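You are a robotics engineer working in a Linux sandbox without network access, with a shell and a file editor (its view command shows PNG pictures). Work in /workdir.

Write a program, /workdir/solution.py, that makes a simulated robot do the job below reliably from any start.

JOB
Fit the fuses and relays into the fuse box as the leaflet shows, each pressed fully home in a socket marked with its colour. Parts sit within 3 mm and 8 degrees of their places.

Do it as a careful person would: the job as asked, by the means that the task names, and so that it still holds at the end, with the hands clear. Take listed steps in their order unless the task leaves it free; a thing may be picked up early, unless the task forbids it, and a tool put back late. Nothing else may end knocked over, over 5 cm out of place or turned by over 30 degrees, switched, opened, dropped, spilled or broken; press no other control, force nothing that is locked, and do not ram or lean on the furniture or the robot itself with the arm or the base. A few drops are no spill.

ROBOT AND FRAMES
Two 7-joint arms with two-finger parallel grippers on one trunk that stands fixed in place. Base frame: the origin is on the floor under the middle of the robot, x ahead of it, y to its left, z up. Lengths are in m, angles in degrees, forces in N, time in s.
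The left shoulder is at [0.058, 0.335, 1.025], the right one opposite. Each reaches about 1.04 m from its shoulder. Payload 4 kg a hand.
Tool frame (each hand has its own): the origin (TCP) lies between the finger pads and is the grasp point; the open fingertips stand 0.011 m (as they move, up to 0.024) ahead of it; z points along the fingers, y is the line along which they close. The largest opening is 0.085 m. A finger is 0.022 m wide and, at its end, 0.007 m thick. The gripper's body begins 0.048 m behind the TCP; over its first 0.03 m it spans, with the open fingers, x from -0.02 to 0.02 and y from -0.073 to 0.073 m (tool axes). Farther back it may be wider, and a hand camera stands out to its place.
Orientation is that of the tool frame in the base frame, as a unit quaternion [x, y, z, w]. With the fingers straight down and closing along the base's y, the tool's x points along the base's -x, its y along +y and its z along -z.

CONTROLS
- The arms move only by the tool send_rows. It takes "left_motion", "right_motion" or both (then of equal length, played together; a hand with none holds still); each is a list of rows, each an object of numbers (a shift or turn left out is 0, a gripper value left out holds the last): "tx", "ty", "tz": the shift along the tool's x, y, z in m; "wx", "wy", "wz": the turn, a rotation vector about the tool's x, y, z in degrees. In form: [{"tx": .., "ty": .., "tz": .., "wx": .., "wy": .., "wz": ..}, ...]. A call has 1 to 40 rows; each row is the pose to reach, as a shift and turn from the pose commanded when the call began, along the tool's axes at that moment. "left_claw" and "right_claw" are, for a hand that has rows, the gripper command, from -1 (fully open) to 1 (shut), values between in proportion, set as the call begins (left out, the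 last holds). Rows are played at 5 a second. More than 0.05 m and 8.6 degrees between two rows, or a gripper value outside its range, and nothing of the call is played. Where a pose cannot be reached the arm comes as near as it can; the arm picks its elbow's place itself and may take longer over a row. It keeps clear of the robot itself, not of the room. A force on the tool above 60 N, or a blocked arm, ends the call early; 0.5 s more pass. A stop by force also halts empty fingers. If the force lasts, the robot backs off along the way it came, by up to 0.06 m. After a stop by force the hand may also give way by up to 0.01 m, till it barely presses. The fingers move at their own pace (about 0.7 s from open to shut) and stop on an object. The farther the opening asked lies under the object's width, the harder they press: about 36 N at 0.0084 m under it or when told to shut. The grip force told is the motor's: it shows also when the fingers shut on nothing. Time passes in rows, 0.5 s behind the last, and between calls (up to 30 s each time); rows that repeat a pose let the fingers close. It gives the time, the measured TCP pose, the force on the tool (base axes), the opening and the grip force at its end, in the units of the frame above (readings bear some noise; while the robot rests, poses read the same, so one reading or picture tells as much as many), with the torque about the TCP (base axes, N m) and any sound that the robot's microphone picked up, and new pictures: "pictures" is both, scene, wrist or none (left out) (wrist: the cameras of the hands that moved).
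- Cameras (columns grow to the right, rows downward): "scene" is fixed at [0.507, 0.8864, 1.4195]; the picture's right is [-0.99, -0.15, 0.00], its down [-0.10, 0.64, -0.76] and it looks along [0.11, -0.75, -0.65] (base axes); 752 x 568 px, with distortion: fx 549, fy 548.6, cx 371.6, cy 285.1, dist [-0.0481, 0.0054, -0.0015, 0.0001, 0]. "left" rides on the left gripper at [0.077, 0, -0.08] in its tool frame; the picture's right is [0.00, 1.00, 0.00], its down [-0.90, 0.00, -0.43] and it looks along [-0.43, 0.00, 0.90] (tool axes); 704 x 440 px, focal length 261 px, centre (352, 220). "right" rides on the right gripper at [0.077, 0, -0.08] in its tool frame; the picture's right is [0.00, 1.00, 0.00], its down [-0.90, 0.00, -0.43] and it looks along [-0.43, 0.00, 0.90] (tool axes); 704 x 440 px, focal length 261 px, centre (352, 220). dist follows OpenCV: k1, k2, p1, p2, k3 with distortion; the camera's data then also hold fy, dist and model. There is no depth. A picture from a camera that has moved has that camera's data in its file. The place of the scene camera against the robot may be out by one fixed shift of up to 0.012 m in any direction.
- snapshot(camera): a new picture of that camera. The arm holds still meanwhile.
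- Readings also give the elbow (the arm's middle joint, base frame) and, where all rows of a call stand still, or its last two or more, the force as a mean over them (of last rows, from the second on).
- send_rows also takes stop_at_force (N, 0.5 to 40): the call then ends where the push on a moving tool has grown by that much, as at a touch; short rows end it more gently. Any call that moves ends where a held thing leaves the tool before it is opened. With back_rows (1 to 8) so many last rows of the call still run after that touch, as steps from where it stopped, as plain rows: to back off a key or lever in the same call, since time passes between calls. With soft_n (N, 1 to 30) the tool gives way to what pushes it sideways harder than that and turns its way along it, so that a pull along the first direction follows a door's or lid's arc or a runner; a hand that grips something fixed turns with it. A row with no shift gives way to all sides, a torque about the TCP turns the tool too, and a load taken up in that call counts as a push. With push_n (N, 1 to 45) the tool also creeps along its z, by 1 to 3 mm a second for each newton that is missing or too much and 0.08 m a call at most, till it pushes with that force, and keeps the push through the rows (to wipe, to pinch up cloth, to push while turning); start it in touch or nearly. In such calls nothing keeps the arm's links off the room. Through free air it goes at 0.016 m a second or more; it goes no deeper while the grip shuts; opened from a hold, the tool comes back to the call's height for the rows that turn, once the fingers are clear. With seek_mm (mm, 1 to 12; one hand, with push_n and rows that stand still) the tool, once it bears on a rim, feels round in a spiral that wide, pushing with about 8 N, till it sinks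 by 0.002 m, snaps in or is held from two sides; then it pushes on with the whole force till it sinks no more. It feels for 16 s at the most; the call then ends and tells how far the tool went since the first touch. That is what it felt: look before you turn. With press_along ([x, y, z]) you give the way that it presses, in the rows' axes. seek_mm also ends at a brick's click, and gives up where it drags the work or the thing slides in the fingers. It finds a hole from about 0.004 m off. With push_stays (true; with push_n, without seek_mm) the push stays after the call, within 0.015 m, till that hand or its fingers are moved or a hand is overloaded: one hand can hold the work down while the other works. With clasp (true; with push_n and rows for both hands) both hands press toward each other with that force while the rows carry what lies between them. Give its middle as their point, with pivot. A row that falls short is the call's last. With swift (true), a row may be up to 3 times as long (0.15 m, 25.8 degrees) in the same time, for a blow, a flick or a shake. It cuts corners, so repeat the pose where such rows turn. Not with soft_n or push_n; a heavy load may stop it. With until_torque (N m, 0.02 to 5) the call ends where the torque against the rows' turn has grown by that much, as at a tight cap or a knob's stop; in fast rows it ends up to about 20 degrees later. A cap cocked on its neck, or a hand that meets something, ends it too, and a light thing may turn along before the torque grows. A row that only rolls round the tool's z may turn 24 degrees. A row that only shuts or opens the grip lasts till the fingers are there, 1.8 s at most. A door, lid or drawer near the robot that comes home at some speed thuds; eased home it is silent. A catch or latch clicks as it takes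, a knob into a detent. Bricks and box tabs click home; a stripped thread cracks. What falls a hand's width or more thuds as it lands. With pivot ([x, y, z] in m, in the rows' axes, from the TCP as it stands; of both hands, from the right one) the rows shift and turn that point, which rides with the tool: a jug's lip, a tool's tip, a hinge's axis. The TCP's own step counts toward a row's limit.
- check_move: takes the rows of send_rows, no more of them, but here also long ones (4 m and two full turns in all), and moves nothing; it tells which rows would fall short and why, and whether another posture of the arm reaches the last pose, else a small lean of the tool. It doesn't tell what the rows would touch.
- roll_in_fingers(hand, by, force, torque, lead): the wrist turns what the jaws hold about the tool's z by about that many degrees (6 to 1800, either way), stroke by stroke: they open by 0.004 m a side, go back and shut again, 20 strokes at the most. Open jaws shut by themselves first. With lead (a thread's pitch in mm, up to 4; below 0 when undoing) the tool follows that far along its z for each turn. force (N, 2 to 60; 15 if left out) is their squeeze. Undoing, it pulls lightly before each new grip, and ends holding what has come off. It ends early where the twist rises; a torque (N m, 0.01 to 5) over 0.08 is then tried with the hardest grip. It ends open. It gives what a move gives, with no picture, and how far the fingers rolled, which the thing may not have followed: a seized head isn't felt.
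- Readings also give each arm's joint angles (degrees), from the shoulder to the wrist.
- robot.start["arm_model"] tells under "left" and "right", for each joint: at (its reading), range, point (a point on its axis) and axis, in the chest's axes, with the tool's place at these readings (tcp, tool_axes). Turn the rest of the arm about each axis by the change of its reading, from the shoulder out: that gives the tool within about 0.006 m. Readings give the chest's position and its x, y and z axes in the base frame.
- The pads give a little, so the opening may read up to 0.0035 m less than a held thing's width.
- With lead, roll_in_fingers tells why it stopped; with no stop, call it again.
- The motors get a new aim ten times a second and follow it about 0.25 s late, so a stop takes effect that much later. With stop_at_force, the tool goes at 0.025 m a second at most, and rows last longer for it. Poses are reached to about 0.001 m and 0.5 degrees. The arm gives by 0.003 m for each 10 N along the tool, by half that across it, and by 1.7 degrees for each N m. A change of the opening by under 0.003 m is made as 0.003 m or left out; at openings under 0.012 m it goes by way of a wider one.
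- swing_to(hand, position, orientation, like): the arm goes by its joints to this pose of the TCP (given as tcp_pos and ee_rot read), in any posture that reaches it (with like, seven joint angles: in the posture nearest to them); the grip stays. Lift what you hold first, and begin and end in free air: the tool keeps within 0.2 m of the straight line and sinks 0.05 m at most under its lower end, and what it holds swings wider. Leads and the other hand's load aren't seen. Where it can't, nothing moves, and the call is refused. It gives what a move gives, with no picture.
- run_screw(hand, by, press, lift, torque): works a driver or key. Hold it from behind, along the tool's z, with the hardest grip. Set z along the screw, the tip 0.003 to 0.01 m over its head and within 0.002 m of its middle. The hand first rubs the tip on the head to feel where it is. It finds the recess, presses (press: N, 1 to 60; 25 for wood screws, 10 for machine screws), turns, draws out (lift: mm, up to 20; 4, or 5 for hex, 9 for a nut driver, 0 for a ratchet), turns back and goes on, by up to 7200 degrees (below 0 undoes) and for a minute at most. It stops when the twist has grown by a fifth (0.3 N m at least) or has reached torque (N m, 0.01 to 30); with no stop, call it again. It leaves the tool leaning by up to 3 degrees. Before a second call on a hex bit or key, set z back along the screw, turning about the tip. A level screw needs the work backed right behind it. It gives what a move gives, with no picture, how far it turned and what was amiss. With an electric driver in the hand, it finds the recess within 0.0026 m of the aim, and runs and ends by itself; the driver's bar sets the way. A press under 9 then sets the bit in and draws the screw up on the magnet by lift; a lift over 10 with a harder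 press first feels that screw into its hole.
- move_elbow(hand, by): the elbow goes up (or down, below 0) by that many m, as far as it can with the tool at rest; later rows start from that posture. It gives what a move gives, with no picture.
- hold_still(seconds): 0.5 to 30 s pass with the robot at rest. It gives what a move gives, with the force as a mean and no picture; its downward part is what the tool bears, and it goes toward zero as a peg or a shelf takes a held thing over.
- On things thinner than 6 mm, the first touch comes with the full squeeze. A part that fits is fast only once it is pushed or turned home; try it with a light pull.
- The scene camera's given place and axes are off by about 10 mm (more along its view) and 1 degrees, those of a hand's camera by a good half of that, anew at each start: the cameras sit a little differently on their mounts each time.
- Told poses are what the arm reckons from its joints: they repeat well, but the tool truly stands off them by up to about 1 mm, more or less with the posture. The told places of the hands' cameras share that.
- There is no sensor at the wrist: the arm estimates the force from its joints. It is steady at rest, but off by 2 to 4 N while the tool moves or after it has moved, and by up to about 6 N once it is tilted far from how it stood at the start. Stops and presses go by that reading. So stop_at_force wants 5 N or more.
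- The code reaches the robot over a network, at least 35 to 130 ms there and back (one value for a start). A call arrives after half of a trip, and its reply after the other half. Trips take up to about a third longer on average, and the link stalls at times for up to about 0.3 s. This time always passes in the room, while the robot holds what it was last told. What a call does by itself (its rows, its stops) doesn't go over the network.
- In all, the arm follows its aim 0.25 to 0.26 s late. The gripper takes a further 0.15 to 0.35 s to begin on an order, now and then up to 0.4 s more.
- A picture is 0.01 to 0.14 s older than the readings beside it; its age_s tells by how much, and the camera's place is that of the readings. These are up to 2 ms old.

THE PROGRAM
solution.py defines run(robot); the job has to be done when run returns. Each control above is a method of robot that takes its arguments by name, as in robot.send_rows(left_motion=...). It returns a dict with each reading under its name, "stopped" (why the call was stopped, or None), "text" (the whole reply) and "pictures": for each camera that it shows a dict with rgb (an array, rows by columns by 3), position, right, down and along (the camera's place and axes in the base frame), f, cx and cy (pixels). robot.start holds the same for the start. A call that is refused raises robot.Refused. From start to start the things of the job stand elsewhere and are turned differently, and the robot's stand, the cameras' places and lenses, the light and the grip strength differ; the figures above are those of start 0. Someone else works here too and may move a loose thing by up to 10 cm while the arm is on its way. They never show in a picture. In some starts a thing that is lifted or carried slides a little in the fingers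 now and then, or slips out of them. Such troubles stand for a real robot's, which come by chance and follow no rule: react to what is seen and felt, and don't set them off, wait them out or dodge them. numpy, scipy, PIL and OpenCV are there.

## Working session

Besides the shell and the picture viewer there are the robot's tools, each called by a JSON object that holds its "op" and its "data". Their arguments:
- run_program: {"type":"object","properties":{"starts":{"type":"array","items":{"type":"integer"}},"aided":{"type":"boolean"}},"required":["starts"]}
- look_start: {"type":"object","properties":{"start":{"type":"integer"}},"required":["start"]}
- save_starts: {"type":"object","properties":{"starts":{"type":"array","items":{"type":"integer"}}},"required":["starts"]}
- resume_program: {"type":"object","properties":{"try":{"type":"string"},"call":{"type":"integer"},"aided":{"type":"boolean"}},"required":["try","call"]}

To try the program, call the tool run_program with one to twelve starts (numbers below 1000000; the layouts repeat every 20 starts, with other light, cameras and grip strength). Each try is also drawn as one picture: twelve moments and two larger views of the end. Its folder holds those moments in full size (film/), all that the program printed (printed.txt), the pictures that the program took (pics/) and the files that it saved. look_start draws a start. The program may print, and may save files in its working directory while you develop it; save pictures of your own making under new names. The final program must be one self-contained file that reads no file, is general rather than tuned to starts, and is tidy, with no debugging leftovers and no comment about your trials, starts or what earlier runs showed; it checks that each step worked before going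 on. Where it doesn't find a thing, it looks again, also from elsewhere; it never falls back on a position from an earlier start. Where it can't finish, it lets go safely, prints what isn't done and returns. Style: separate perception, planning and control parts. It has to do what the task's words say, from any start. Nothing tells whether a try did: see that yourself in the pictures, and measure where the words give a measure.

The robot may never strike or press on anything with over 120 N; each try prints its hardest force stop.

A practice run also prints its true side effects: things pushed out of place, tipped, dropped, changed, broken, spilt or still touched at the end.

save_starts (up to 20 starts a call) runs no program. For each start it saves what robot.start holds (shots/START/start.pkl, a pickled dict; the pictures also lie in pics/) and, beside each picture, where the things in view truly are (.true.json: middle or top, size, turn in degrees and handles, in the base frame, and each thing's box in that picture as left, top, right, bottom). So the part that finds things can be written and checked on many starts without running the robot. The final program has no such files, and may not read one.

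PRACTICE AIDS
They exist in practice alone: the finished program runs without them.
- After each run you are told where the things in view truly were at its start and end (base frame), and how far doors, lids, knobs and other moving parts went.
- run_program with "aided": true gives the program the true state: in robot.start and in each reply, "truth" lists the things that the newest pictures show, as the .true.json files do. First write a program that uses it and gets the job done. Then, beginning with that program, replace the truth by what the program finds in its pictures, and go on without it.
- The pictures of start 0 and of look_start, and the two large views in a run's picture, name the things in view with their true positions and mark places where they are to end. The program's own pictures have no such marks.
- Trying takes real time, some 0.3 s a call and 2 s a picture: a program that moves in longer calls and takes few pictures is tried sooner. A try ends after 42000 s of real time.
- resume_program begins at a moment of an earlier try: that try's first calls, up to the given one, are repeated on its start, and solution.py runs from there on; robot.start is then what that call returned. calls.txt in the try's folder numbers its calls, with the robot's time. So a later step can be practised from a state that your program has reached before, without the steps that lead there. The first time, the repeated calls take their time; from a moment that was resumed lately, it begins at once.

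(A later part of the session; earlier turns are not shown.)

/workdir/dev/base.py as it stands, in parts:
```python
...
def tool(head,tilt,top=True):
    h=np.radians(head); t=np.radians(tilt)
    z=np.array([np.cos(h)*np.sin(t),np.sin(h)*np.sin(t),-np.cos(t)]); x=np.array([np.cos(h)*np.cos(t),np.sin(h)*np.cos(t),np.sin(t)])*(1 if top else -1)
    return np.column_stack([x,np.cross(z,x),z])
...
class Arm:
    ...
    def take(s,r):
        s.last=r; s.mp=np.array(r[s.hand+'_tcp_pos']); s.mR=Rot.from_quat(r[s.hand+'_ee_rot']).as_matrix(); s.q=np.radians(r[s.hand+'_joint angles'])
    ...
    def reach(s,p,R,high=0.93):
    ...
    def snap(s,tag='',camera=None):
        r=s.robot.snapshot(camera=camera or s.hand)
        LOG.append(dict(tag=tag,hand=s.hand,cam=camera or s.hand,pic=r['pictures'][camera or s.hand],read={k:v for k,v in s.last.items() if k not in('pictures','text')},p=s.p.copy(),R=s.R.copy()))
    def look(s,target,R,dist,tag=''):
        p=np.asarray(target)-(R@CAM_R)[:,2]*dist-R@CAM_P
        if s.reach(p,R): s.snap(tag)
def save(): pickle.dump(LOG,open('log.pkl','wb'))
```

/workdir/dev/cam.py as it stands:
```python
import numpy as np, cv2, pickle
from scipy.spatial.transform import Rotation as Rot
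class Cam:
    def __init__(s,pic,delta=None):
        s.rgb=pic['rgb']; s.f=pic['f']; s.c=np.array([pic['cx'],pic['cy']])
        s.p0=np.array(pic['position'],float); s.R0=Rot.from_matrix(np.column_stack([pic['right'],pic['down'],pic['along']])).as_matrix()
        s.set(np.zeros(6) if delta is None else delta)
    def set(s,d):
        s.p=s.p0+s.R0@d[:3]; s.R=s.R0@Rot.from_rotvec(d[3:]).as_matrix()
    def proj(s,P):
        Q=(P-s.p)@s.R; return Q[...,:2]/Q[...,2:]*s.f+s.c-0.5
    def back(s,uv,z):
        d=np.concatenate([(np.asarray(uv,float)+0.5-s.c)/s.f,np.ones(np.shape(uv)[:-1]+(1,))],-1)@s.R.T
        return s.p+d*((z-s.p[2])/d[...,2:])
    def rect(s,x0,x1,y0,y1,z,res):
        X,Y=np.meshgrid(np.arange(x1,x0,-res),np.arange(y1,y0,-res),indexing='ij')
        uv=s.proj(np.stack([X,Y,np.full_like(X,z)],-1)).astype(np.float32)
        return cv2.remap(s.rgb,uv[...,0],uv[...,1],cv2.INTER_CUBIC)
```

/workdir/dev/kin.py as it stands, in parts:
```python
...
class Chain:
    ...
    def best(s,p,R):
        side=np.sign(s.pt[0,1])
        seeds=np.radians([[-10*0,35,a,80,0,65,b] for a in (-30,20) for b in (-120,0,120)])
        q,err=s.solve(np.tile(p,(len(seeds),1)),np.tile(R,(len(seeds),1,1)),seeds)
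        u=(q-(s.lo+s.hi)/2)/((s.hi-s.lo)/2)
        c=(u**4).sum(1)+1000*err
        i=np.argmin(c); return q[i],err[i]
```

```bash
cd /workdir; cat > dev/ba.py <<'EOF'
import sys; sys.path.insert(0,'/workdir/dev')
from cam import *
from scipy.optimize import least_squares
from scipy.ndimage import map_coordinates
FM=np.zeros((440,704),np.uint8)
cv2.fillPoly(FM,[np.array([[236,275],[270,275],[274,320],[238,400],[220,440],[40,440],[100,375],[170,355],[200,335]]),np.array([[704-236,275],[704-270,275],[704-274,320],[704-238,400],[704-220,440],[704-40,440],[704-100,375],[704-170,355],[704-200,335]])],1)
FM=cv2.dilate(FM,np.ones((7,7)))
def rect_pts(cx,cy,hx,hy,z,n=4):
    t=np.linspace(-0.7,0.7,n); P=[];T=[];N=[]
    for s in (1,-1):
        P+=[(cx+s*hx,cy+u*hy,z) for u in t]; T+=[(0,1,0)]*n; N+=[(s,0,0)]*n
        P+=[(cx+u*hx,cy+s*hy,z) for u in t]; T+=[(1,0,0)]*n; N+=[(0,s,0)]*n
    return np.array(P),np.array(T,float),np.array(N,float)
def measure(v,P,T,N,rng,thr=8):
    uv=v.proj(P); t=v.proj(P+1e-4*T)-uv; t/=np.linalg.norm(t,axis=1,keepdims=True); n=np.stack([-t[:,1],t[:,0]],1)
    n*=np.sign(((v.proj(P+1e-4*N)-uv)*n).sum(1))[:,None]
    s=np.arange(-rng-0.5,rng+0.51,0.25)
    prof=0
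    for o in (-1,0,1):
        S=uv[:,None]+s[None,:,None]*n[:,None]+o*t[:,None]
        prof=prof+map_coordinates(v.g,[S[...,1],S[...,0]],order=3,prefilter=False,mode='nearest')/3
    g=prof[:,:-4]-prof[:,4:]; ss=s[2:-2]
    i=np.clip((g*np.exp(-0.5*(ss/rng)**2)).argmax(1),1,len(ss)-2); k=np.arange(len(P))
    a,b,c=g[k,i-1],g[k,i],g[k,i+1]; off=ss[i]+0.25*np.clip(0.5*(a-c)/np.minimum(a-2*b+c,-1e-6),-1,1)
    ok=(b>thr)&(uv[:,0]>5)&(uv[:,0]<698)&(uv[:,1]>5)&(uv[:,1]<434)&(((P-v.p)@v.R)[:,2]>0.03)
    iu=np.clip(uv,0,[703,439]).astype(int); ok&=FM[iu[:,1],iu[:,0]]==0
    return ok,uv+off[:,None]*n,n
EOF
cat > /tmp/sfm2.py <<'EOF'
import sys; sys.path.insert(0,'/workdir/dev')
from ba import *
L=pickle.load(open('/workdir/runs/003_start0/log.pkl','rb'))
views=[Cam(l['pic']) for l in L if l['tag']=='box']; hand=[l['hand']=='right' for l in L if l['tag']=='box']
for v in views: v.g=cv2.GaussianBlur(v.rgb.astype(np.float32).max(2),(0,0),0.5)
W=pickle.load(open('/tmp/w.pkl','rb'))[0.782]
org=np.array([0.685,0.065]); W[:,:2]-=org
nv=len(views)
# params: handeye 12, box x y z yaw, labels 72, view 6*nv
x=np.r_[np.zeros(12),org,0.782,0.01,W.ravel(),np.zeros(6*nv)]
Rz=Rot.from_rotvec([0,0,-0.01]).as_matrix()[:2,:2]; x[16:88]=np.c_[W[:,:2]@Rz.T,W[:,2:]].ravel(); x0=x.copy()
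def model(x):
    R=Rot.from_rotvec([0,0,x[15]]).as_matrix()
    P,T,N=[np.concatenate(a) for a in zip(*[rect_pts(*w,0) for w in x[16:88].reshape(-1,4)])]
    return P@R.T+x[12:15],T@R.T,N@R.T
def setv(x):
    for i,v in enumerate(views): v.set(x[6*hand[i]:6*hand[i]+6]+x[88+6*i:94+6*i])
# coarse per view alignment by brightness
P,T,N=model(x); inner=P-0.002*N; outer=P+0.002*N
for i,v in enumerate(views):
    gb=cv2.GaussianBlur(v.g,(0,0),1); a=v.proj(inner); b=v.proj(outer); best=None
    for du in range(-16,17):
        for dv in range(-16,17):
            s=(map_coordinates(gb,(a+[du,dv]).T[::-1],order=1)-map_coordinates(gb,(b+[du,dv]).T[::-1],order=1)).sum()
            if best is None or s>best[0]: best=(s,du,dv)
    x[88+6*i+3]=best[2]/v.f; x[88+6*i+4]=-best[1]/v.f
for rng in (5,4,3,2,1.5,1.5):
    setv(x); P,T,N=model(x); M=[measure(v,P,T,N,rng,20) for v in views]
    def res(x):
        setv(x); P,_,_=model(x)
        r=[((v.proj(P[ok])-uv[ok])*n[ok]).sum(1)/0.3 for v,(ok,uv,n) in zip(views,M)]
        lw=x[16:88].reshape(-1,4)
        return np.concatenate(r),np.r_[(x[88:].reshape(-1,6)/[2e-4,2e-4,2e-4,6e-4,6e-4,6e-4]).ravel(),(x[16:88]-x0[16:88])/0.01,(lw[4,0]-lw[8,0]+lw[0,0]-lw[3,0]+lw[9,0]-lw[13,0])/1e-5]
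    for it in range(3):
        r,p=res(x); w=np.r_[1/np.sqrt(1+r**2),np.ones(len(p))]; f=np.r_[r,p]
        J=np.array([(np.concatenate(res(x+1e-6*e))-f)/1e-6 for e in np.eye(len(x))]).T
        x=x-np.linalg.lstsq(J*w[:,None],f*w,rcond=None)[0]
    print(rng,len(r),np.median(np.abs(r))*0.3,(x[:12]*([1e3]*3+[57.3]*3)*2 if 0 else (x[:12]*np.tile([1e3]*3+[57.3]*3,2)).round(2)),x[12:16].round(4))
np.set_printoptions(suppress=True,linewidth=150)
print((x[16:88].reshape(-1,4)*1e3).round(2)); print((x[88:].reshape(-1,6)*([1e3]*3+[57.3]*3)).std(0).round(2))
setv(x); pickle.dump((x,[(v.p,v.R) for v in views]),open('/workdir/dev/ba0.pkl','wb'))
EOF
python3 /tmp/sfm2.py
```

```text
5 4761 0.23219872466054498 [-3.62 -3.95 -3.97 -0.24 -0.26  0.4  -2.59  1.5   7.09  0.31  0.02 -0.34] [0.6873 0.07   0.7842 0.0013]
4 5586 0.14627845427671865 [-3.64 -4.2  -4.36 -0.28 -0.22  0.53 -2.75  1.29  7.73  0.29 -0.03 -0.28] [ 0.6875  0.0699  0.784  -0.002 ]
3 5551 0.13827403469879387 [-3.65 -4.19 -4.4  -0.27 -0.21  0.53 -2.72  1.3   7.78  0.29 -0.04 -0.28] [ 0.6875  0.0699  0.784  -0.0022]
2 5530 0.13700328936357206 [-3.65 -4.18 -4.4  -0.27 -0.21  0.54 -2.72  1.31  7.78  0.3  -0.04 -0.28] [ 0.6875  0.0699  0.784  -0.0023]
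1.5 5520 0.1360568581180681 [-3.66 -4.17 -4.4  -0.26 -0.21  0.53 -2.72  1.31  7.79  0.3  -0.04 -0.28] [ 0.6875  0.0699  0.784  -0.0023]
1.5 5521 0.13618419029902457 [-3.66 -4.16 -4.4  -0.26 -0.21  0.53 -2.72  1.31  7.78  0.3  -0.04 -0.28] [ 0.6875  0.0699  0.784  -0.0023]
[[  33.13   90.21    4.72   12.17]
 [  32.91   30.02    4.31    9.86]
 [  33.35  -30.02    4.88   10.12]
 [  32.65  -90.14    3.9    12.02]
 [ -22.51  100.17    4.69    7.77]
 [ -22.43   74.06    4.75    7.79]
 [ -22.38   47.99    4.69    7.75]
 [ -22.29   21.93    4.85    5.54]
 [ -22.26   -4.11    4.91    7.85]
 [ -68.61  100.1     4.73    7.82]
 [ -68.57   73.99    4.7     7.77]
 [ -68.46   47.87    4.8     5.52]
 [ -68.42   21.84    4.89    7.88]
 [ -68.38   -4.22    4.67    7.77]
 [  -4.23  -41.08    4.66    7.78]
 [  -4.02 -101.22    4.86    7.75]
 [ -54.2   -41.18    4.85    7.75]
 [ -54.07 -101.33    4.67    7.76]]
[0.32 0.19 0.23 0.04 0.04 0.04]
```

```bash
cd /workdir; cat > dev/g0.py <<'EOF'
import sys; sys.path.insert(0,'/workdir/dev')
from ba import *
np.set_printoptions(suppress=True,linewidth=150)
L=pickle.load(open('/workdir/runs/003_start0/log.pkl','rb'))
x,poses=pickle.load(open('/workdir/dev/ba0.pkl','rb'))
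O=x[12:15]; RB=Rot.from_rotvec([0,0,x[15]]).as_matrix()
V=[];k=0
for l in L:
    v=Cam(l['pic'],x[6*(l['hand']=='right'):][:6]); v.tag=l['tag']; v.log=l
    if l['tag']=='box': v.p,v.R=poses[k]; k+=1
    v.pw,v.Rw=v.p,v.R
    v.p=RB.T@(v.p-O); v.R=RB.T@v.R
    v.g=cv2.GaussianBlur(v.rgb.astype(np.float32).max(2),(0,0),0.5); V.append(v)
def fit(fn,p0,views,rngs=(4,3,2,1.5),thr=6):
    p=np.array(p0,float)
    for rng in rngs:
        M=[measure(v,*fn(p/1e3),rng,thr) for v in views]
        def res(p):
            P=fn(p/1e3)[0]; return np.concatenate([((v.proj(P[ok])-uv[ok])*n[ok]).sum(1) for v,(ok,uv,n) in zip(views,M)])
        s=least_squares(res,p,loss='cauchy',f_scale=0.3); p=s.x
    return p.round(2),round(np.median(np.abs(s.fun)),2),len(s.fun)
def cat(l): return [np.concatenate(a) for a in zip(*l)]
EOF
cat > /tmp/g.py <<'EOF'
import sys; sys.path.insert(0,'/workdir/dev')
from g0 import *
B=[v for v in V if v.tag=='box']
print('small',fit(lambda p:cat([rect_pts(p[r],p[2]-0.026*i,p[3],p[4],p[5]) for r in (0,1) for i in range(5)]),[-4.5,-50.5,100,10.5,4.5,8],B))
print('large',fit(lambda p:cat([rect_pts(p[r],p[2+c],p[4],p[5],p[6]) for r in (0,1) for c in (0,1)]),[-1,-51,-56,-86,15,5.5,14],B))
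print('relay',fit(lambda p:cat([rect_pts(p[0],p[1]-0.06*i,p[2],p[3],p[4]) for i in range(4)]),[54,90,14,14,12],B))
ims=[]
for z,box in ((0.008,(-0.02,0.01,0.01,0.06)),(0.014,(-0.02,0.02,-0.10,-0.045)),(0.012,(0.035,0.075,0.01,0.05))):
    row=[]
    for i in (9,10,33,34):
        im=V[i].rect(*box,z,0.00012)[...,::-1]; im=(255*np.clip(im/200.,0,1)**0.7).astype(np.uint8)
        row.append(cv2.copyMakeBorder(im,0,340-im.shape[0],0,460-im.shape[1],0))
    ims.append(np.hstack(row))
cv2.imwrite('/tmp/a.png',np.vstack(ims))
EOF
python3 /tmp/g.py
```

```text
small (array([ -4.31, -50.41,  99.91,  10.46,   4.41,   7.68]), np.float64(0.21), 3012)
large (array([  1.92, -48.16, -56.26, -86.27,  15.4 ,   5.77,  13.42]), np.float64(0.16), 1276)
relay (array([53.79, 90.03, 14.56, 14.55, 12.52]), np.float64(0.18), 1121)
```

View /tmp/a.png

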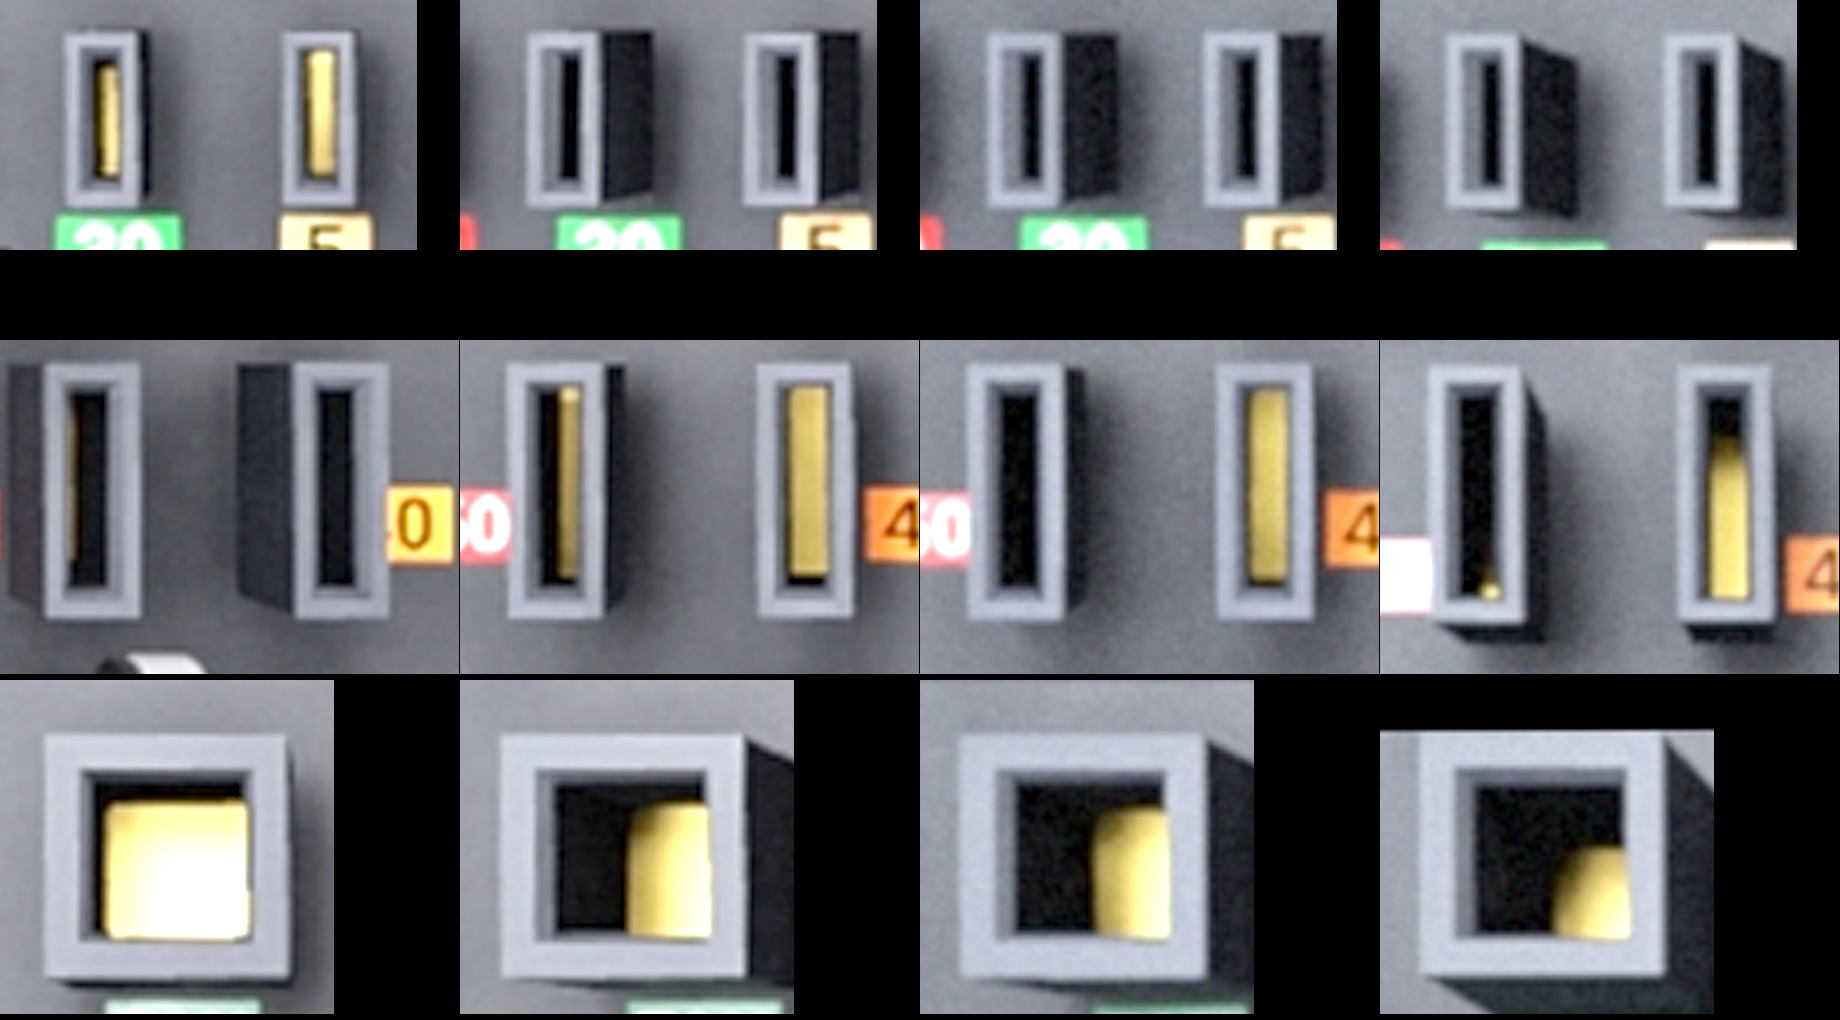

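```bash
cd /workdir; cat > /tmp/g.py <<'EOF'
import sys; sys.path.insert(0,'/workdir/dev')
from g0 import *
def mosaic(z,idx):
    res=0.0005; X,Y=np.meshgrid(np.arange(0.20,-0.20,-res),np.arange(0.46,-0.46,-res),indexing='ij'); P=np.stack([X,Y,np.full_like(X,z)],-1)
    best=np.full(X.shape,-1.); out=np.zeros(X.shape+(3,),np.uint8)
    for i in idx:
        v=V[i]; uv=v.proj(P).astype(np.float32); im=cv2.remap(v.rgb,uv[...,0],uv[...,1],cv2.INTER_CUBIC)
        ok=cv2.remap(1-FM,uv[...,0],uv[...,1],cv2.INTER_NEAREST)*(((P-v.p)@v.R)[...,2]>0); d=P-v.p; sc=ok*(-d[...,2]/(d**2).sum(-1))
        m=sc>best; out[m]=im[m]; best[m]=sc[m]
    im=out[...,::-1].copy()
    for i,xx in enumerate(np.arange(0.20,-0.2,-0.02)): cv2.putText(im,'%d'%round(xx*1e3),(0,i*40+5),0,0.45,(0,0,255),1); cv2.line(im,(40,i*40),(50,i*40),(0,0,255))
    for i,y in enumerate(np.arange(0.46,-0.46,-0.02)): cv2.putText(im,'%d'%round(y*1e2),(i*40-10,12),0,0.45,(0,0,255),1); cv2.line(im,(i*40,16),(i*40,26),(0,0,255))
    return im
cv2.imwrite('/tmp/a.png',mosaic(-0.031,[8,31,9,10,11,12,17,18,19,22,40,41,42,45]))
EOF
python3 /tmp/g.py
```

```text
(no output)
```

View /tmp/a.png

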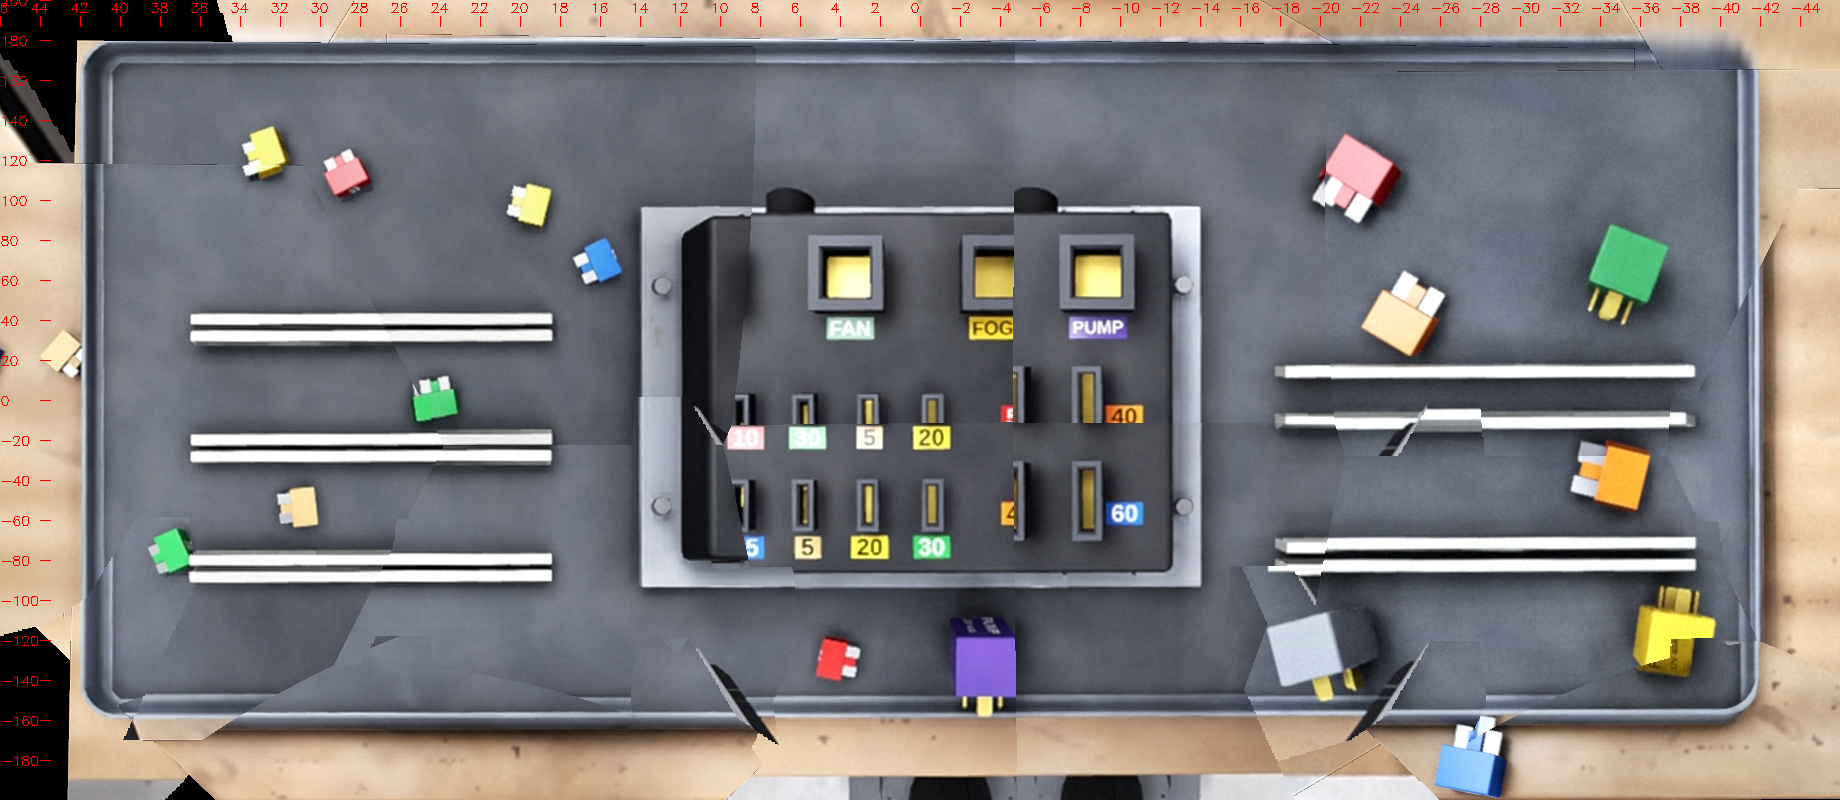

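```bash
cd /workdir; cat > /tmp/g.py <<'EOF'
import sys; sys.path.insert(0,'/workdir/dev')
from g0 import *
A=[v for v in V if v.tag in('box','tray')]
def rail(cx,cy,hx,hy,z):
    return rect_pts(cx,cy,hx,hy,z,8)
for c in (41,32.5,-19.5,-28,-79.5,-88):
    print(fit(lambda p:rail(*p),[c,274,2.5,90,-32],A,thr=20,rngs=(3,2,1.5,1.5)))
for c in (14,-9,-71,-82):
    print(fit(lambda p:rail(*p),[c,-283,2.5,102,-27],A,thr=20,rngs=(4,3,2,1.5,1.5)))
print('plate',fit(lambda p:rail(*p),[2,0,95,140,-35],A,thr=15))
ims=[]
for i,crop in ((20,(0,0,704,300)),(43,(0,0,704,300)),(21,(0,0,704,300)),(44,(0,0,704,300))):
    v=V[i]; im=cv2.resize(v.rgb[...,::-1],None,fx=1.3,fy=1.3,interpolation=cv2.INTER_CUBIC)
    ims.append(im[:390])
cv2.imwrite('/tmp/a.png',np.vstack([np.hstack(ims[:2]),np.hstack(ims[2:])]))
# profile across rim
for i in (9,10,13,33,36,6,7,29,30,17,18,41):
    v=V[i]
    for xr,y in (((0.155,0.2),0.05),((-0.14,-0.185),0.0)):
        xs=np.linspace(*xr,181); P=np.c_[xs,np.full_like(xs,y+ (0.26 if i in(17,18) else -0.3 if i==41 else 0)),np.full_like(xs,-0.031)]; uv=v.proj(P)
        if uv.min()<0 or uv[:,1].max()>439: continue
        rb=map_coordinates(v.rgb[...,0].astype(float)-v.rgb[...,2],uv.T[::-1],order=1); k=np.argmax(rb>10); g=map_coordinates(v.g,uv.T[::-1],order=1)
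        print(i,'cam',(v.p*1e3).round(),'wood at',round(xs[k]*1e3,1),'slope',round((xs[k]-v.p[0])/(v.p[2]+0.031),2))
EOF
python3 /tmp/g.py
```

```text
(array([ 40.33, 274.79,   2.78,  90.02, -30.11]), np.float64(0.21), 459)
(array([ 31.85, 274.74,   2.8 ,  89.99, -30.11]), np.float64(0.31), 455)
(array([-19.62, 274.63,   2.81,  89.99, -30.04]), np.float64(0.2), 439)
(array([-28.1 , 274.64,   2.79,  90.05, -30.04]), np.float64(0.26), 419)
(array([-79.57, 274.43,   2.8 ,  89.98, -30.01]), np.float64(0.33), 338)
(array([-88.2 , 274.49,   2.76,  90.06, -30.05]), np.float64(0.3), 331)
(array([  14.69, -282.39,    2.85,  102.58,  -25.85]), np.float64(0.25), 603)
(array([  -9.96, -282.27,    2.84,  102.53,  -25.67]), np.float64(0.26), 570)
(array([ -72.37, -282.52,    2.78,  102.55,  -24.63]), np.float64(0.26), 493)
(array([ -82.94, -282.47,    2.76,  102.5 ,  -24.55]), np.float64(0.26), 484)
plate (array([  1.85,  -1.25,  95.92, 139.69, -33.57]), np.float64(0.44), 397)
13 cam [-93. -46. 153.] wood at 181.2 slope 1.49
36 cam [-94. -48. 140.] wood at 181.8 slope 1.61
6 cam [-135.  -54.  208.] wood at 179.8 slope 1.31
6 cam [-135.  -54.  208.] wood at -158.8 slope -0.1
7 cam [-165.  -54.  135.] wood at 180.2 slope 2.08
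29 cam [-127.  -54.  201.] wood at 180.8 slope 1.32
29 cam [-127.  -54.  201.] wood at -158.8 slope -0.14
30 cam [-156.  -54.  131.] wood at 181.5 slope 2.08
17 cam [-82. 193. 140.] wood at -174.0 slope -0.54
```

View /tmp/a.png

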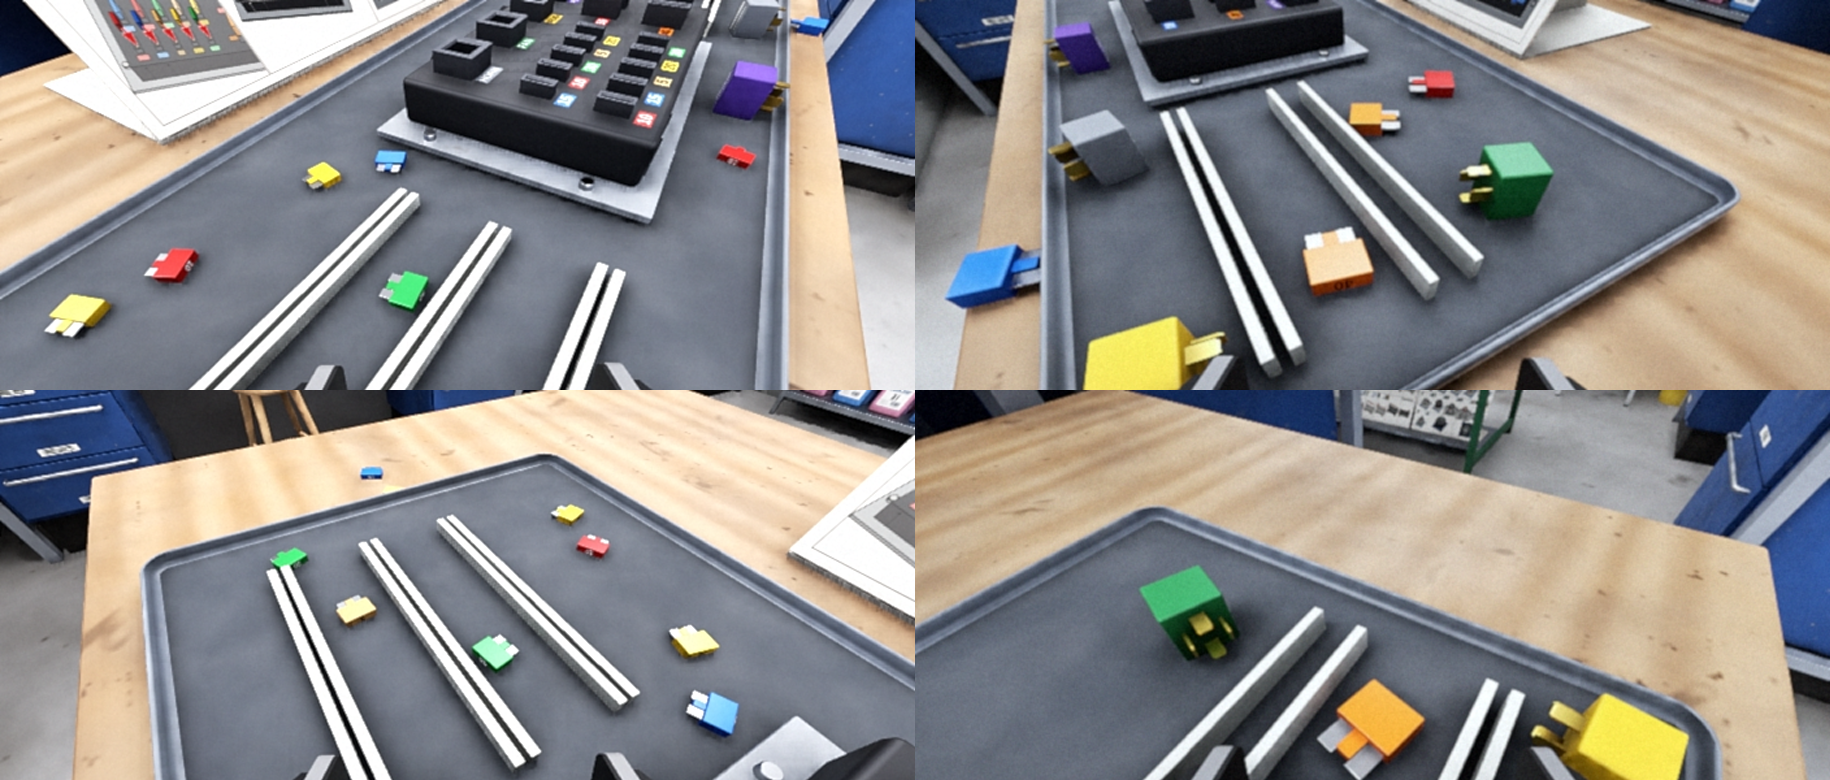

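```bash
cd /workdir
cat > /tmp/g.py <<'EOF'
import sys; sys.path.insert(0,'/workdir/dev')
from g0 import *
import json
A=[v for v in V if v.tag in('box','tray')]
T=json.load(open('shots/0/pics/000_scene.true.json'))['things']
def oriented(v,c,yaw,z,half,res):
    s=np.arange(half,-half,-res); a=np.radians(yaw); X,Y=np.meshgrid(s,s,indexing='ij')
    P=np.stack([c[0]+X*np.cos(a)-Y*np.sin(a),c[1]+X*np.sin(a)+Y*np.cos(a),np.full_like(X,z)],-1)
    uv=v.proj(P).astype(np.float32); return cv2.remap(v.rgb,uv[...,0],uv[...,1],cv2.INTER_CUBIC)[...,::-1].copy()
rows=[]
for k,half,dzs in ((4,0.015,(0.0025,0)),(8,0.015,(0.0025,0)),(10,0.025,(0.0045,0)),(13,0.025,(0.0045,0)),(15,0.025,(0.014,0.007)),(14,0.025,(0.014,0.007))):
    t=T[k]; c=RB.T@(np.array(t['centre'])-O); c[2]=-0.039+t['size'][0]/2
    def sc(v):
        uv=v.proj(c); d=c-v.p
        return -1 if not(20<uv[0]<684 and 20<uv[1]<420) or FM[int(uv[1]),int(uv[0])] else -d[2]/np.linalg.norm(d)
    v=max(A,key=sc); print(t['name'],t['yaw'],sc(v))
    for dz in dzs:
        im=oriented(v,c,t['yaw'],c[2]+dz,half,half/180)
        for m in range(-25,26,5):
            u=int(180+m*1e-3/half*180); cv2.line(im,(u,0),(u,10),(0,0,255)); cv2.line(im,(0,u),(10,u),(0,0,255))
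        rows.append(im[:360,:360])
cv2.imwrite('/tmp/a.png',np.vstack([np.hstack(rows[i:i+4]) for i in (0,4,8)]))
EOF
python3 /tmp/g.py
```

```text
thirty amp fuse 10.0 0.9413692313350006
five amp fuse 97.0 0.9912895874397913
large forty amp fuse -31.0 0.8822261276160596
large forty amp fuse 77.0 0.9494422022450781
fan relay 166.0 0.9752060076808726
horn relay -167.0 0.8311827180530272
```

View /tmp/a.png

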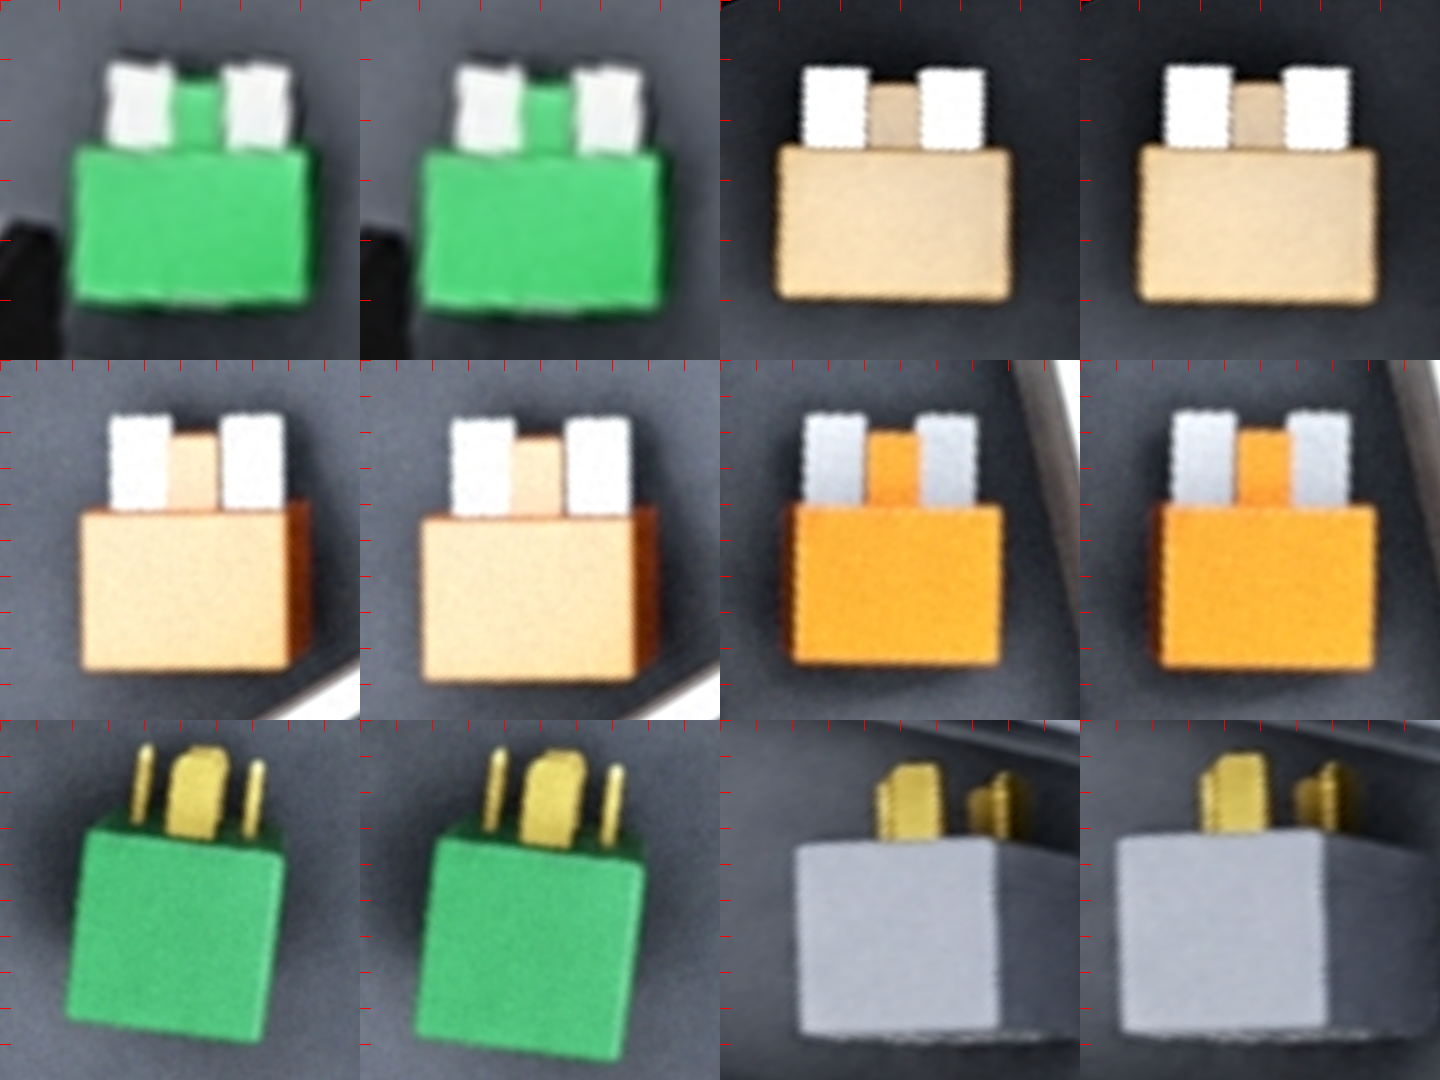

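```bash
cd /workdir
cat dev/kin.py dev/base.py > solution.py; cat >> solution.py <<'EOF'
O=np.array([0.6875,0.0699,0.784]); RB=Rot.from_rotvec([0,0,-0.0023]).as_matrix()
def claw(w): return float(np.clip(1-2*w/0.0853,-1,1))
def show(A,tag):
    r=A.last; h=A.hand
    print(tag,'err',((A.mp-A.p)*1e3).round(1),'z',A.mp[2].round(4),'F',r[h+'_wrist_force'],'open',r[h+'_opening'],r[h+'_grasp_force'],[l for l in r['text'].split('\n') if 'sound' in l or 'hear' in l or 'click' in l], r['stopped'])
def go(A,p,R=None,tag='',**kw):
    R=A.R if R is None else R
    p=np.array(p,float); rows=A.rows(p,R,kw.pop('step',0.04)); rows+=[rows[-1]]*kw.pop('hold',1)
    if 'claw' in kw: kw[A.hand+'_claw']=kw.pop('claw')
    r=A.robot.send_rows(**{A.hand+'_motion':rows},**kw); A.take(r); A.p=p; A.R=R
    if tag: show(A,tag)
def fit(A,B,c,yaw,floor,Ab,An,width,length,socket,head,depth,obs,alpha=27):
    b=np.array([np.cos(np.radians(yaw)),np.sin(np.radians(yaw)),0]); n=np.array([0,0,1.])
    c=np.array([c[0],c[1],floor]); R=tool(yaw,90-alpha)
    corner=np.array([c[0],c[1],0])+Ab*b+An*n
    p=corner-R@[-0.011,0,0.0244]
    A.reach(p+[0,0,0.05],R); go(A,A.p,claw=claw(width+0.012),hold=4); A.snap('pre')
    go(A,p,step=0.015,tag='down'); A.snap('down'); go(A,p,claw=1,hold=5,tag='shut'); A.snap('shut')
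    tipT=R.T@(c+b*length/2-p)
    go(A,p+[0,0,0.10],tag='lift')
    R2=RB@tool(head,alpha,False); S=O+RB@socket
    p2=S-R2@tipT
    go(A,p2+[0,0,0.07],R2,tag='over'); go(A,p2+[0,0,0.010],tag='hover'); A.snap('hover')
    B.look(S,obs,0.21,'obs')
    for d in (-0.002,0.001,0.003,depth-0.001,depth+0.001,depth+0.003):
        go(A,p2-[0,0,d],step=0.003,tag='in %.1f'%(d*1e3))
    B.snap('in'); A.snap('in')
    go(A,p2-[0,0,depth-0.001],tag='relax'); go(A,A.p,claw=claw(width+0.008),hold=5,tag='open')
    go(A,A.p+[0,0,0.05]); B.snap('released')
    R3=RB@tool(head,5,False); top=S+[0,0,length-depth]; p3=top-R3@[0,0,0.0243]
    go(A,p3+[0,0,0.03],R3,claw=1); go(A,p3+[0,0,0.006],tag='above')
    for d in (0,0.002,0.004,0.006,0.008,0.010,0.012,0.014):
        go(A,p3-[0,0,d],step=0.002,tag='press %.1f'%(d*1e3))
    go(A,p3+[0,0,0.06]); B.snap('pressed')
def run(robot):
    L=Arm(robot,'left'); R=Arm(robot,'right')
    print(robot.check_move(left_motion=[dict(tx=0.04)])); print(robot.check_move(left_motion=[dict(tx=-0.2),dict(tx=-0.6)]))
    R.go([0.45,-0.30,1.0])
    fit(L,R,[0.805,0.360],27,0.7475,-0.0012,0.7452,0.019,0.019,[-0.0043,0.074,0.0077],-90,0.0067,tool(70,60))
    L.go(L.p+[-0.05,0.15,0.05])
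    R.reach([0.62,-0.02,0.90],tool(60,90))
    L.look([0.59,-0.07,0.90],tool(-30,25),0.22,'grip')
    for c in (0.55,0.34): go(R,R.p,claw=c,hold=5); L.last=R.last; L.snap('grip')
    R.go(R.p,R.R@Rot.from_rotvec([0,0,np.pi/2]).as_matrix(),hold=2); L.last=R.last; L.snap('grip')
    save()
EOF
```

```text
(no output)
```

{"op": "run_program", "data": {"starts": [0]}}

```text
start 0: the program ran to its end; ended at 87 s after 60 calls; force stops 0; side effects: none; picture: runs/004_start0/film.png
truly, at the start (base frame, m): ten amp fuse middle [0.557, 0.112, 0.748], turned -102.0 degrees; fifteen amp fuse middle [0.713, 0.551, 0.743], turned 63.0 degrees; five amp fuse middle [0.714, 0.503, 0.743], turned -132.0 degrees; twenty amp fuse middle [0.815, 0.402, 0.748], turned 110.0 degrees; thirty amp fuse middle [0.689, 0.314, 0.748], turned 10.0 degrees; fifteen amp fuse middle [0.758, 0.232, 0.748], turned 116.0 degrees; ten amp fuse middle [0.805, 0.36, 0.748], turned 27.0 degrees; thirty amp fuse middle [0.613, 0.45, 0.748], turned 115.0 degrees; five amp fuse middle [0.635, 0.382, 0.748], turned 97.0 degrees; twenty amp fuse middle [0.788, 0.266, 0.748], turned 76.0 degrees; large forty amp fuse middle [0.732, -0.172, 0.749], turned -31.0 degrees; large sixty amp fuse middle [0.51, -0.2, 0.744], turned -11.0 degrees; large fifty amp fuse middle [0.798, -0.147, 0.749], turned 149.0 degrees; large forty amp fuse middle [0.65, -0.275, 0.749], turned 77.0 degrees; horn relay middle [0.562, -0.14, 0.759], turned -167.0 degrees; fan relay middle [0.746, -0.279, 0.759], turned 166.0 degrees
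truly, at the end (base frame, m): ten amp fuse middle [0.557, 0.112, 0.748], turned -102.0 degrees; fifteen amp fuse middle [0.713, 0.551, 0.743], turned 63.0 degrees; five amp fuse middle [0.714, 0.503, 0.743], turned -132.0 degrees; twenty amp fuse middle [0.815, 0.402, 0.748], turned 110.0 degrees; thirty amp fuse middle [0.689, 0.314, 0.748], turned 10.0 degrees; fifteen amp fuse middle [0.758, 0.232, 0.748], turned 116.0 degrees; ten amp fuse middle [0.683, 0.156, 0.789], turned -90.0 degrees; thirty amp fuse middle [0.613, 0.45, 0.748], turned 114.0 degrees; five amp fuse middle [0.635, 0.382, 0.748], turned 97.0 degrees; twenty amp fuse middle [0.788, 0.266, 0.748], turned 76.0 degrees; large forty amp fuse middle [0.732, -0.172, 0.749], turned -31.0 degrees; large sixty amp fuse middle [0.51, -0.2, 0.744], turned -11.0 degrees; large fifty amp fuse middle [0.798, -0.147, 0.749], turned 149.0 degrees; large forty amp fuse middle [0.65, -0.275, 0.749], turned 77.0 degrees; horn relay middle [0.562, -0.14, 0.759], turned -167.0 degrees; fan relay middle [0.746, -0.279, 0.759], turned 165.0 degrees
9 m and 0.0 degrees; no clear posture reaches the last pose from here)', 'left hand would fall short': 'row 2 (row 2: joint 6 at its end (1 is at the shoulder); short by 0.379 m and 0.0 degrees; no clear posture reaches the last pose from here)', 'pictures': {}}
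{'stopped': None, 'text': 'left hand would fall short: row 9, 10, 11, 12, 13, 14, 15, 16, 17, 18, 19, 20 (row 9: joint 6, 7 at its end (1 is at the shoulder); short by 0.023 m and 9.0 degrees; another posture of the arm reaches the last pose)', 'left hand would fall short': 'row 9, 10, 11, 12, 13, 14, 15, 16, 17, 18, 19, 20 (row 9: joint 6, 7 at its end (1 is at the shoulder); short by 0.023 m and 9.0 degrees; another posture of the arm reaches the last pose)', 'pictures': {}}
down err [-0.3 -0.4 -0.2] z 0.7659 F [1.7, 0.5, -0.2] open 0.0313 0.0 [] None
shut err [-0.3 -0.3 -0.3] z 0.7658 F [1.6, 0.6, -0.1] open 0.019 35.8 [] None
lift err [-0.  -0.6 -0.2] z 0.8659 F [2.4, 2.2, 0.4] open 0.019 35.3 [] None
over err [-0.  -0.1 -0.3] z 0.8888 F [0.0, 2.1, -0.5] open 0.019 35.4 [] None
hover err [-0.1 -0.9 -0.1] z 0.829 F [-0.8, 0.6, 0.0] open 0.019 35.9 [] None
in -2.0 err [-0.  -0.3  0.1] z 0.8212 F [-0.1, 0.7, 0.2] open 0.019 35.6 [] None
in 1.0 err [ 0.2 -0.8  1. ] z 0.8191 F [-1.4, -1.1, 2.0] open 0.019 35.6 [] None
in 3.0 err [ 0.3 -0.8  1.9] z 0.818 F [-0.9, -1.9, 4.5] open 0.019 36.0 [] None
in 5.7 err [ 0.4 -0.7  3.7] z 0.8171 F [-0.7, -1.5, 7.0] open 0.019 35.7 [] None
in 7.7 err [ 0.5 -0.6  5.4] z 0.8168 F [-1.4, -1.1, 9.0] open 0.019 35.6 [] None
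in 9.7 err [ 0.6 -0.6  7.2] z 0.8166 F [-1.9, -0.9, 10.7] open 0.019 36.0 [] None
relax err [ 0.6 -0.7  3.2] z 0.8166 F [-0.7, -1.5, 6.8] open 0.019 36.0 [] None
open err [ 0.6 -0.6  3.2] z 0.8166 F [-0.3, 0.7, -0.8] open 0.0269 0.2 [] None
above err [0.1 0.3 0.3] z 0.8345 F [0.4, -0.2, -0.3] open 0.0 29.2 [] None
press 0.0 err [-0.4  0.1 -0.3] z 0.8279 F [1.0, 1.8, 0.1] open 0.0 29.0 [] None
press 2.0 err [-0.2 -0.  -0.2] z 0.826 F [0.2, 1.2, 0.8] open 0.0 28.8 [] None
press 4.0 err [ 0.1 -0.2 -0.4] z 0.8238 F [-0.2, 1.0, 0.5] open 0.0 28.6 [] None
press 6.0 err [ 0.1  0.1 -0.6] z 0.8216 F [-0.2, 1.5, 1.1] open 0.0 28.6 [] None
press 8.0 err [ 0.3 -0.1  0.2] z 0.8204 F [0.2, 0.7, 0.4] open 0.0 28.8 [] None
press 10.0 err [ 0.2 -0.2 -0.1] z 0.8181 F [0.3, 0.6, 0.1] open 0.0 28.8 [] None
press 12.0 err [-0.2  0.4  1.4] z 0.8176 F [-0.6, 1.2, 3.1] open 0.0 26.3 [] None
press 14.0 err [-0.2  0.4  3.3] z 0.8175 F [-1.5, 1.0, 5.4] open 0.0 26.2 [] None
```

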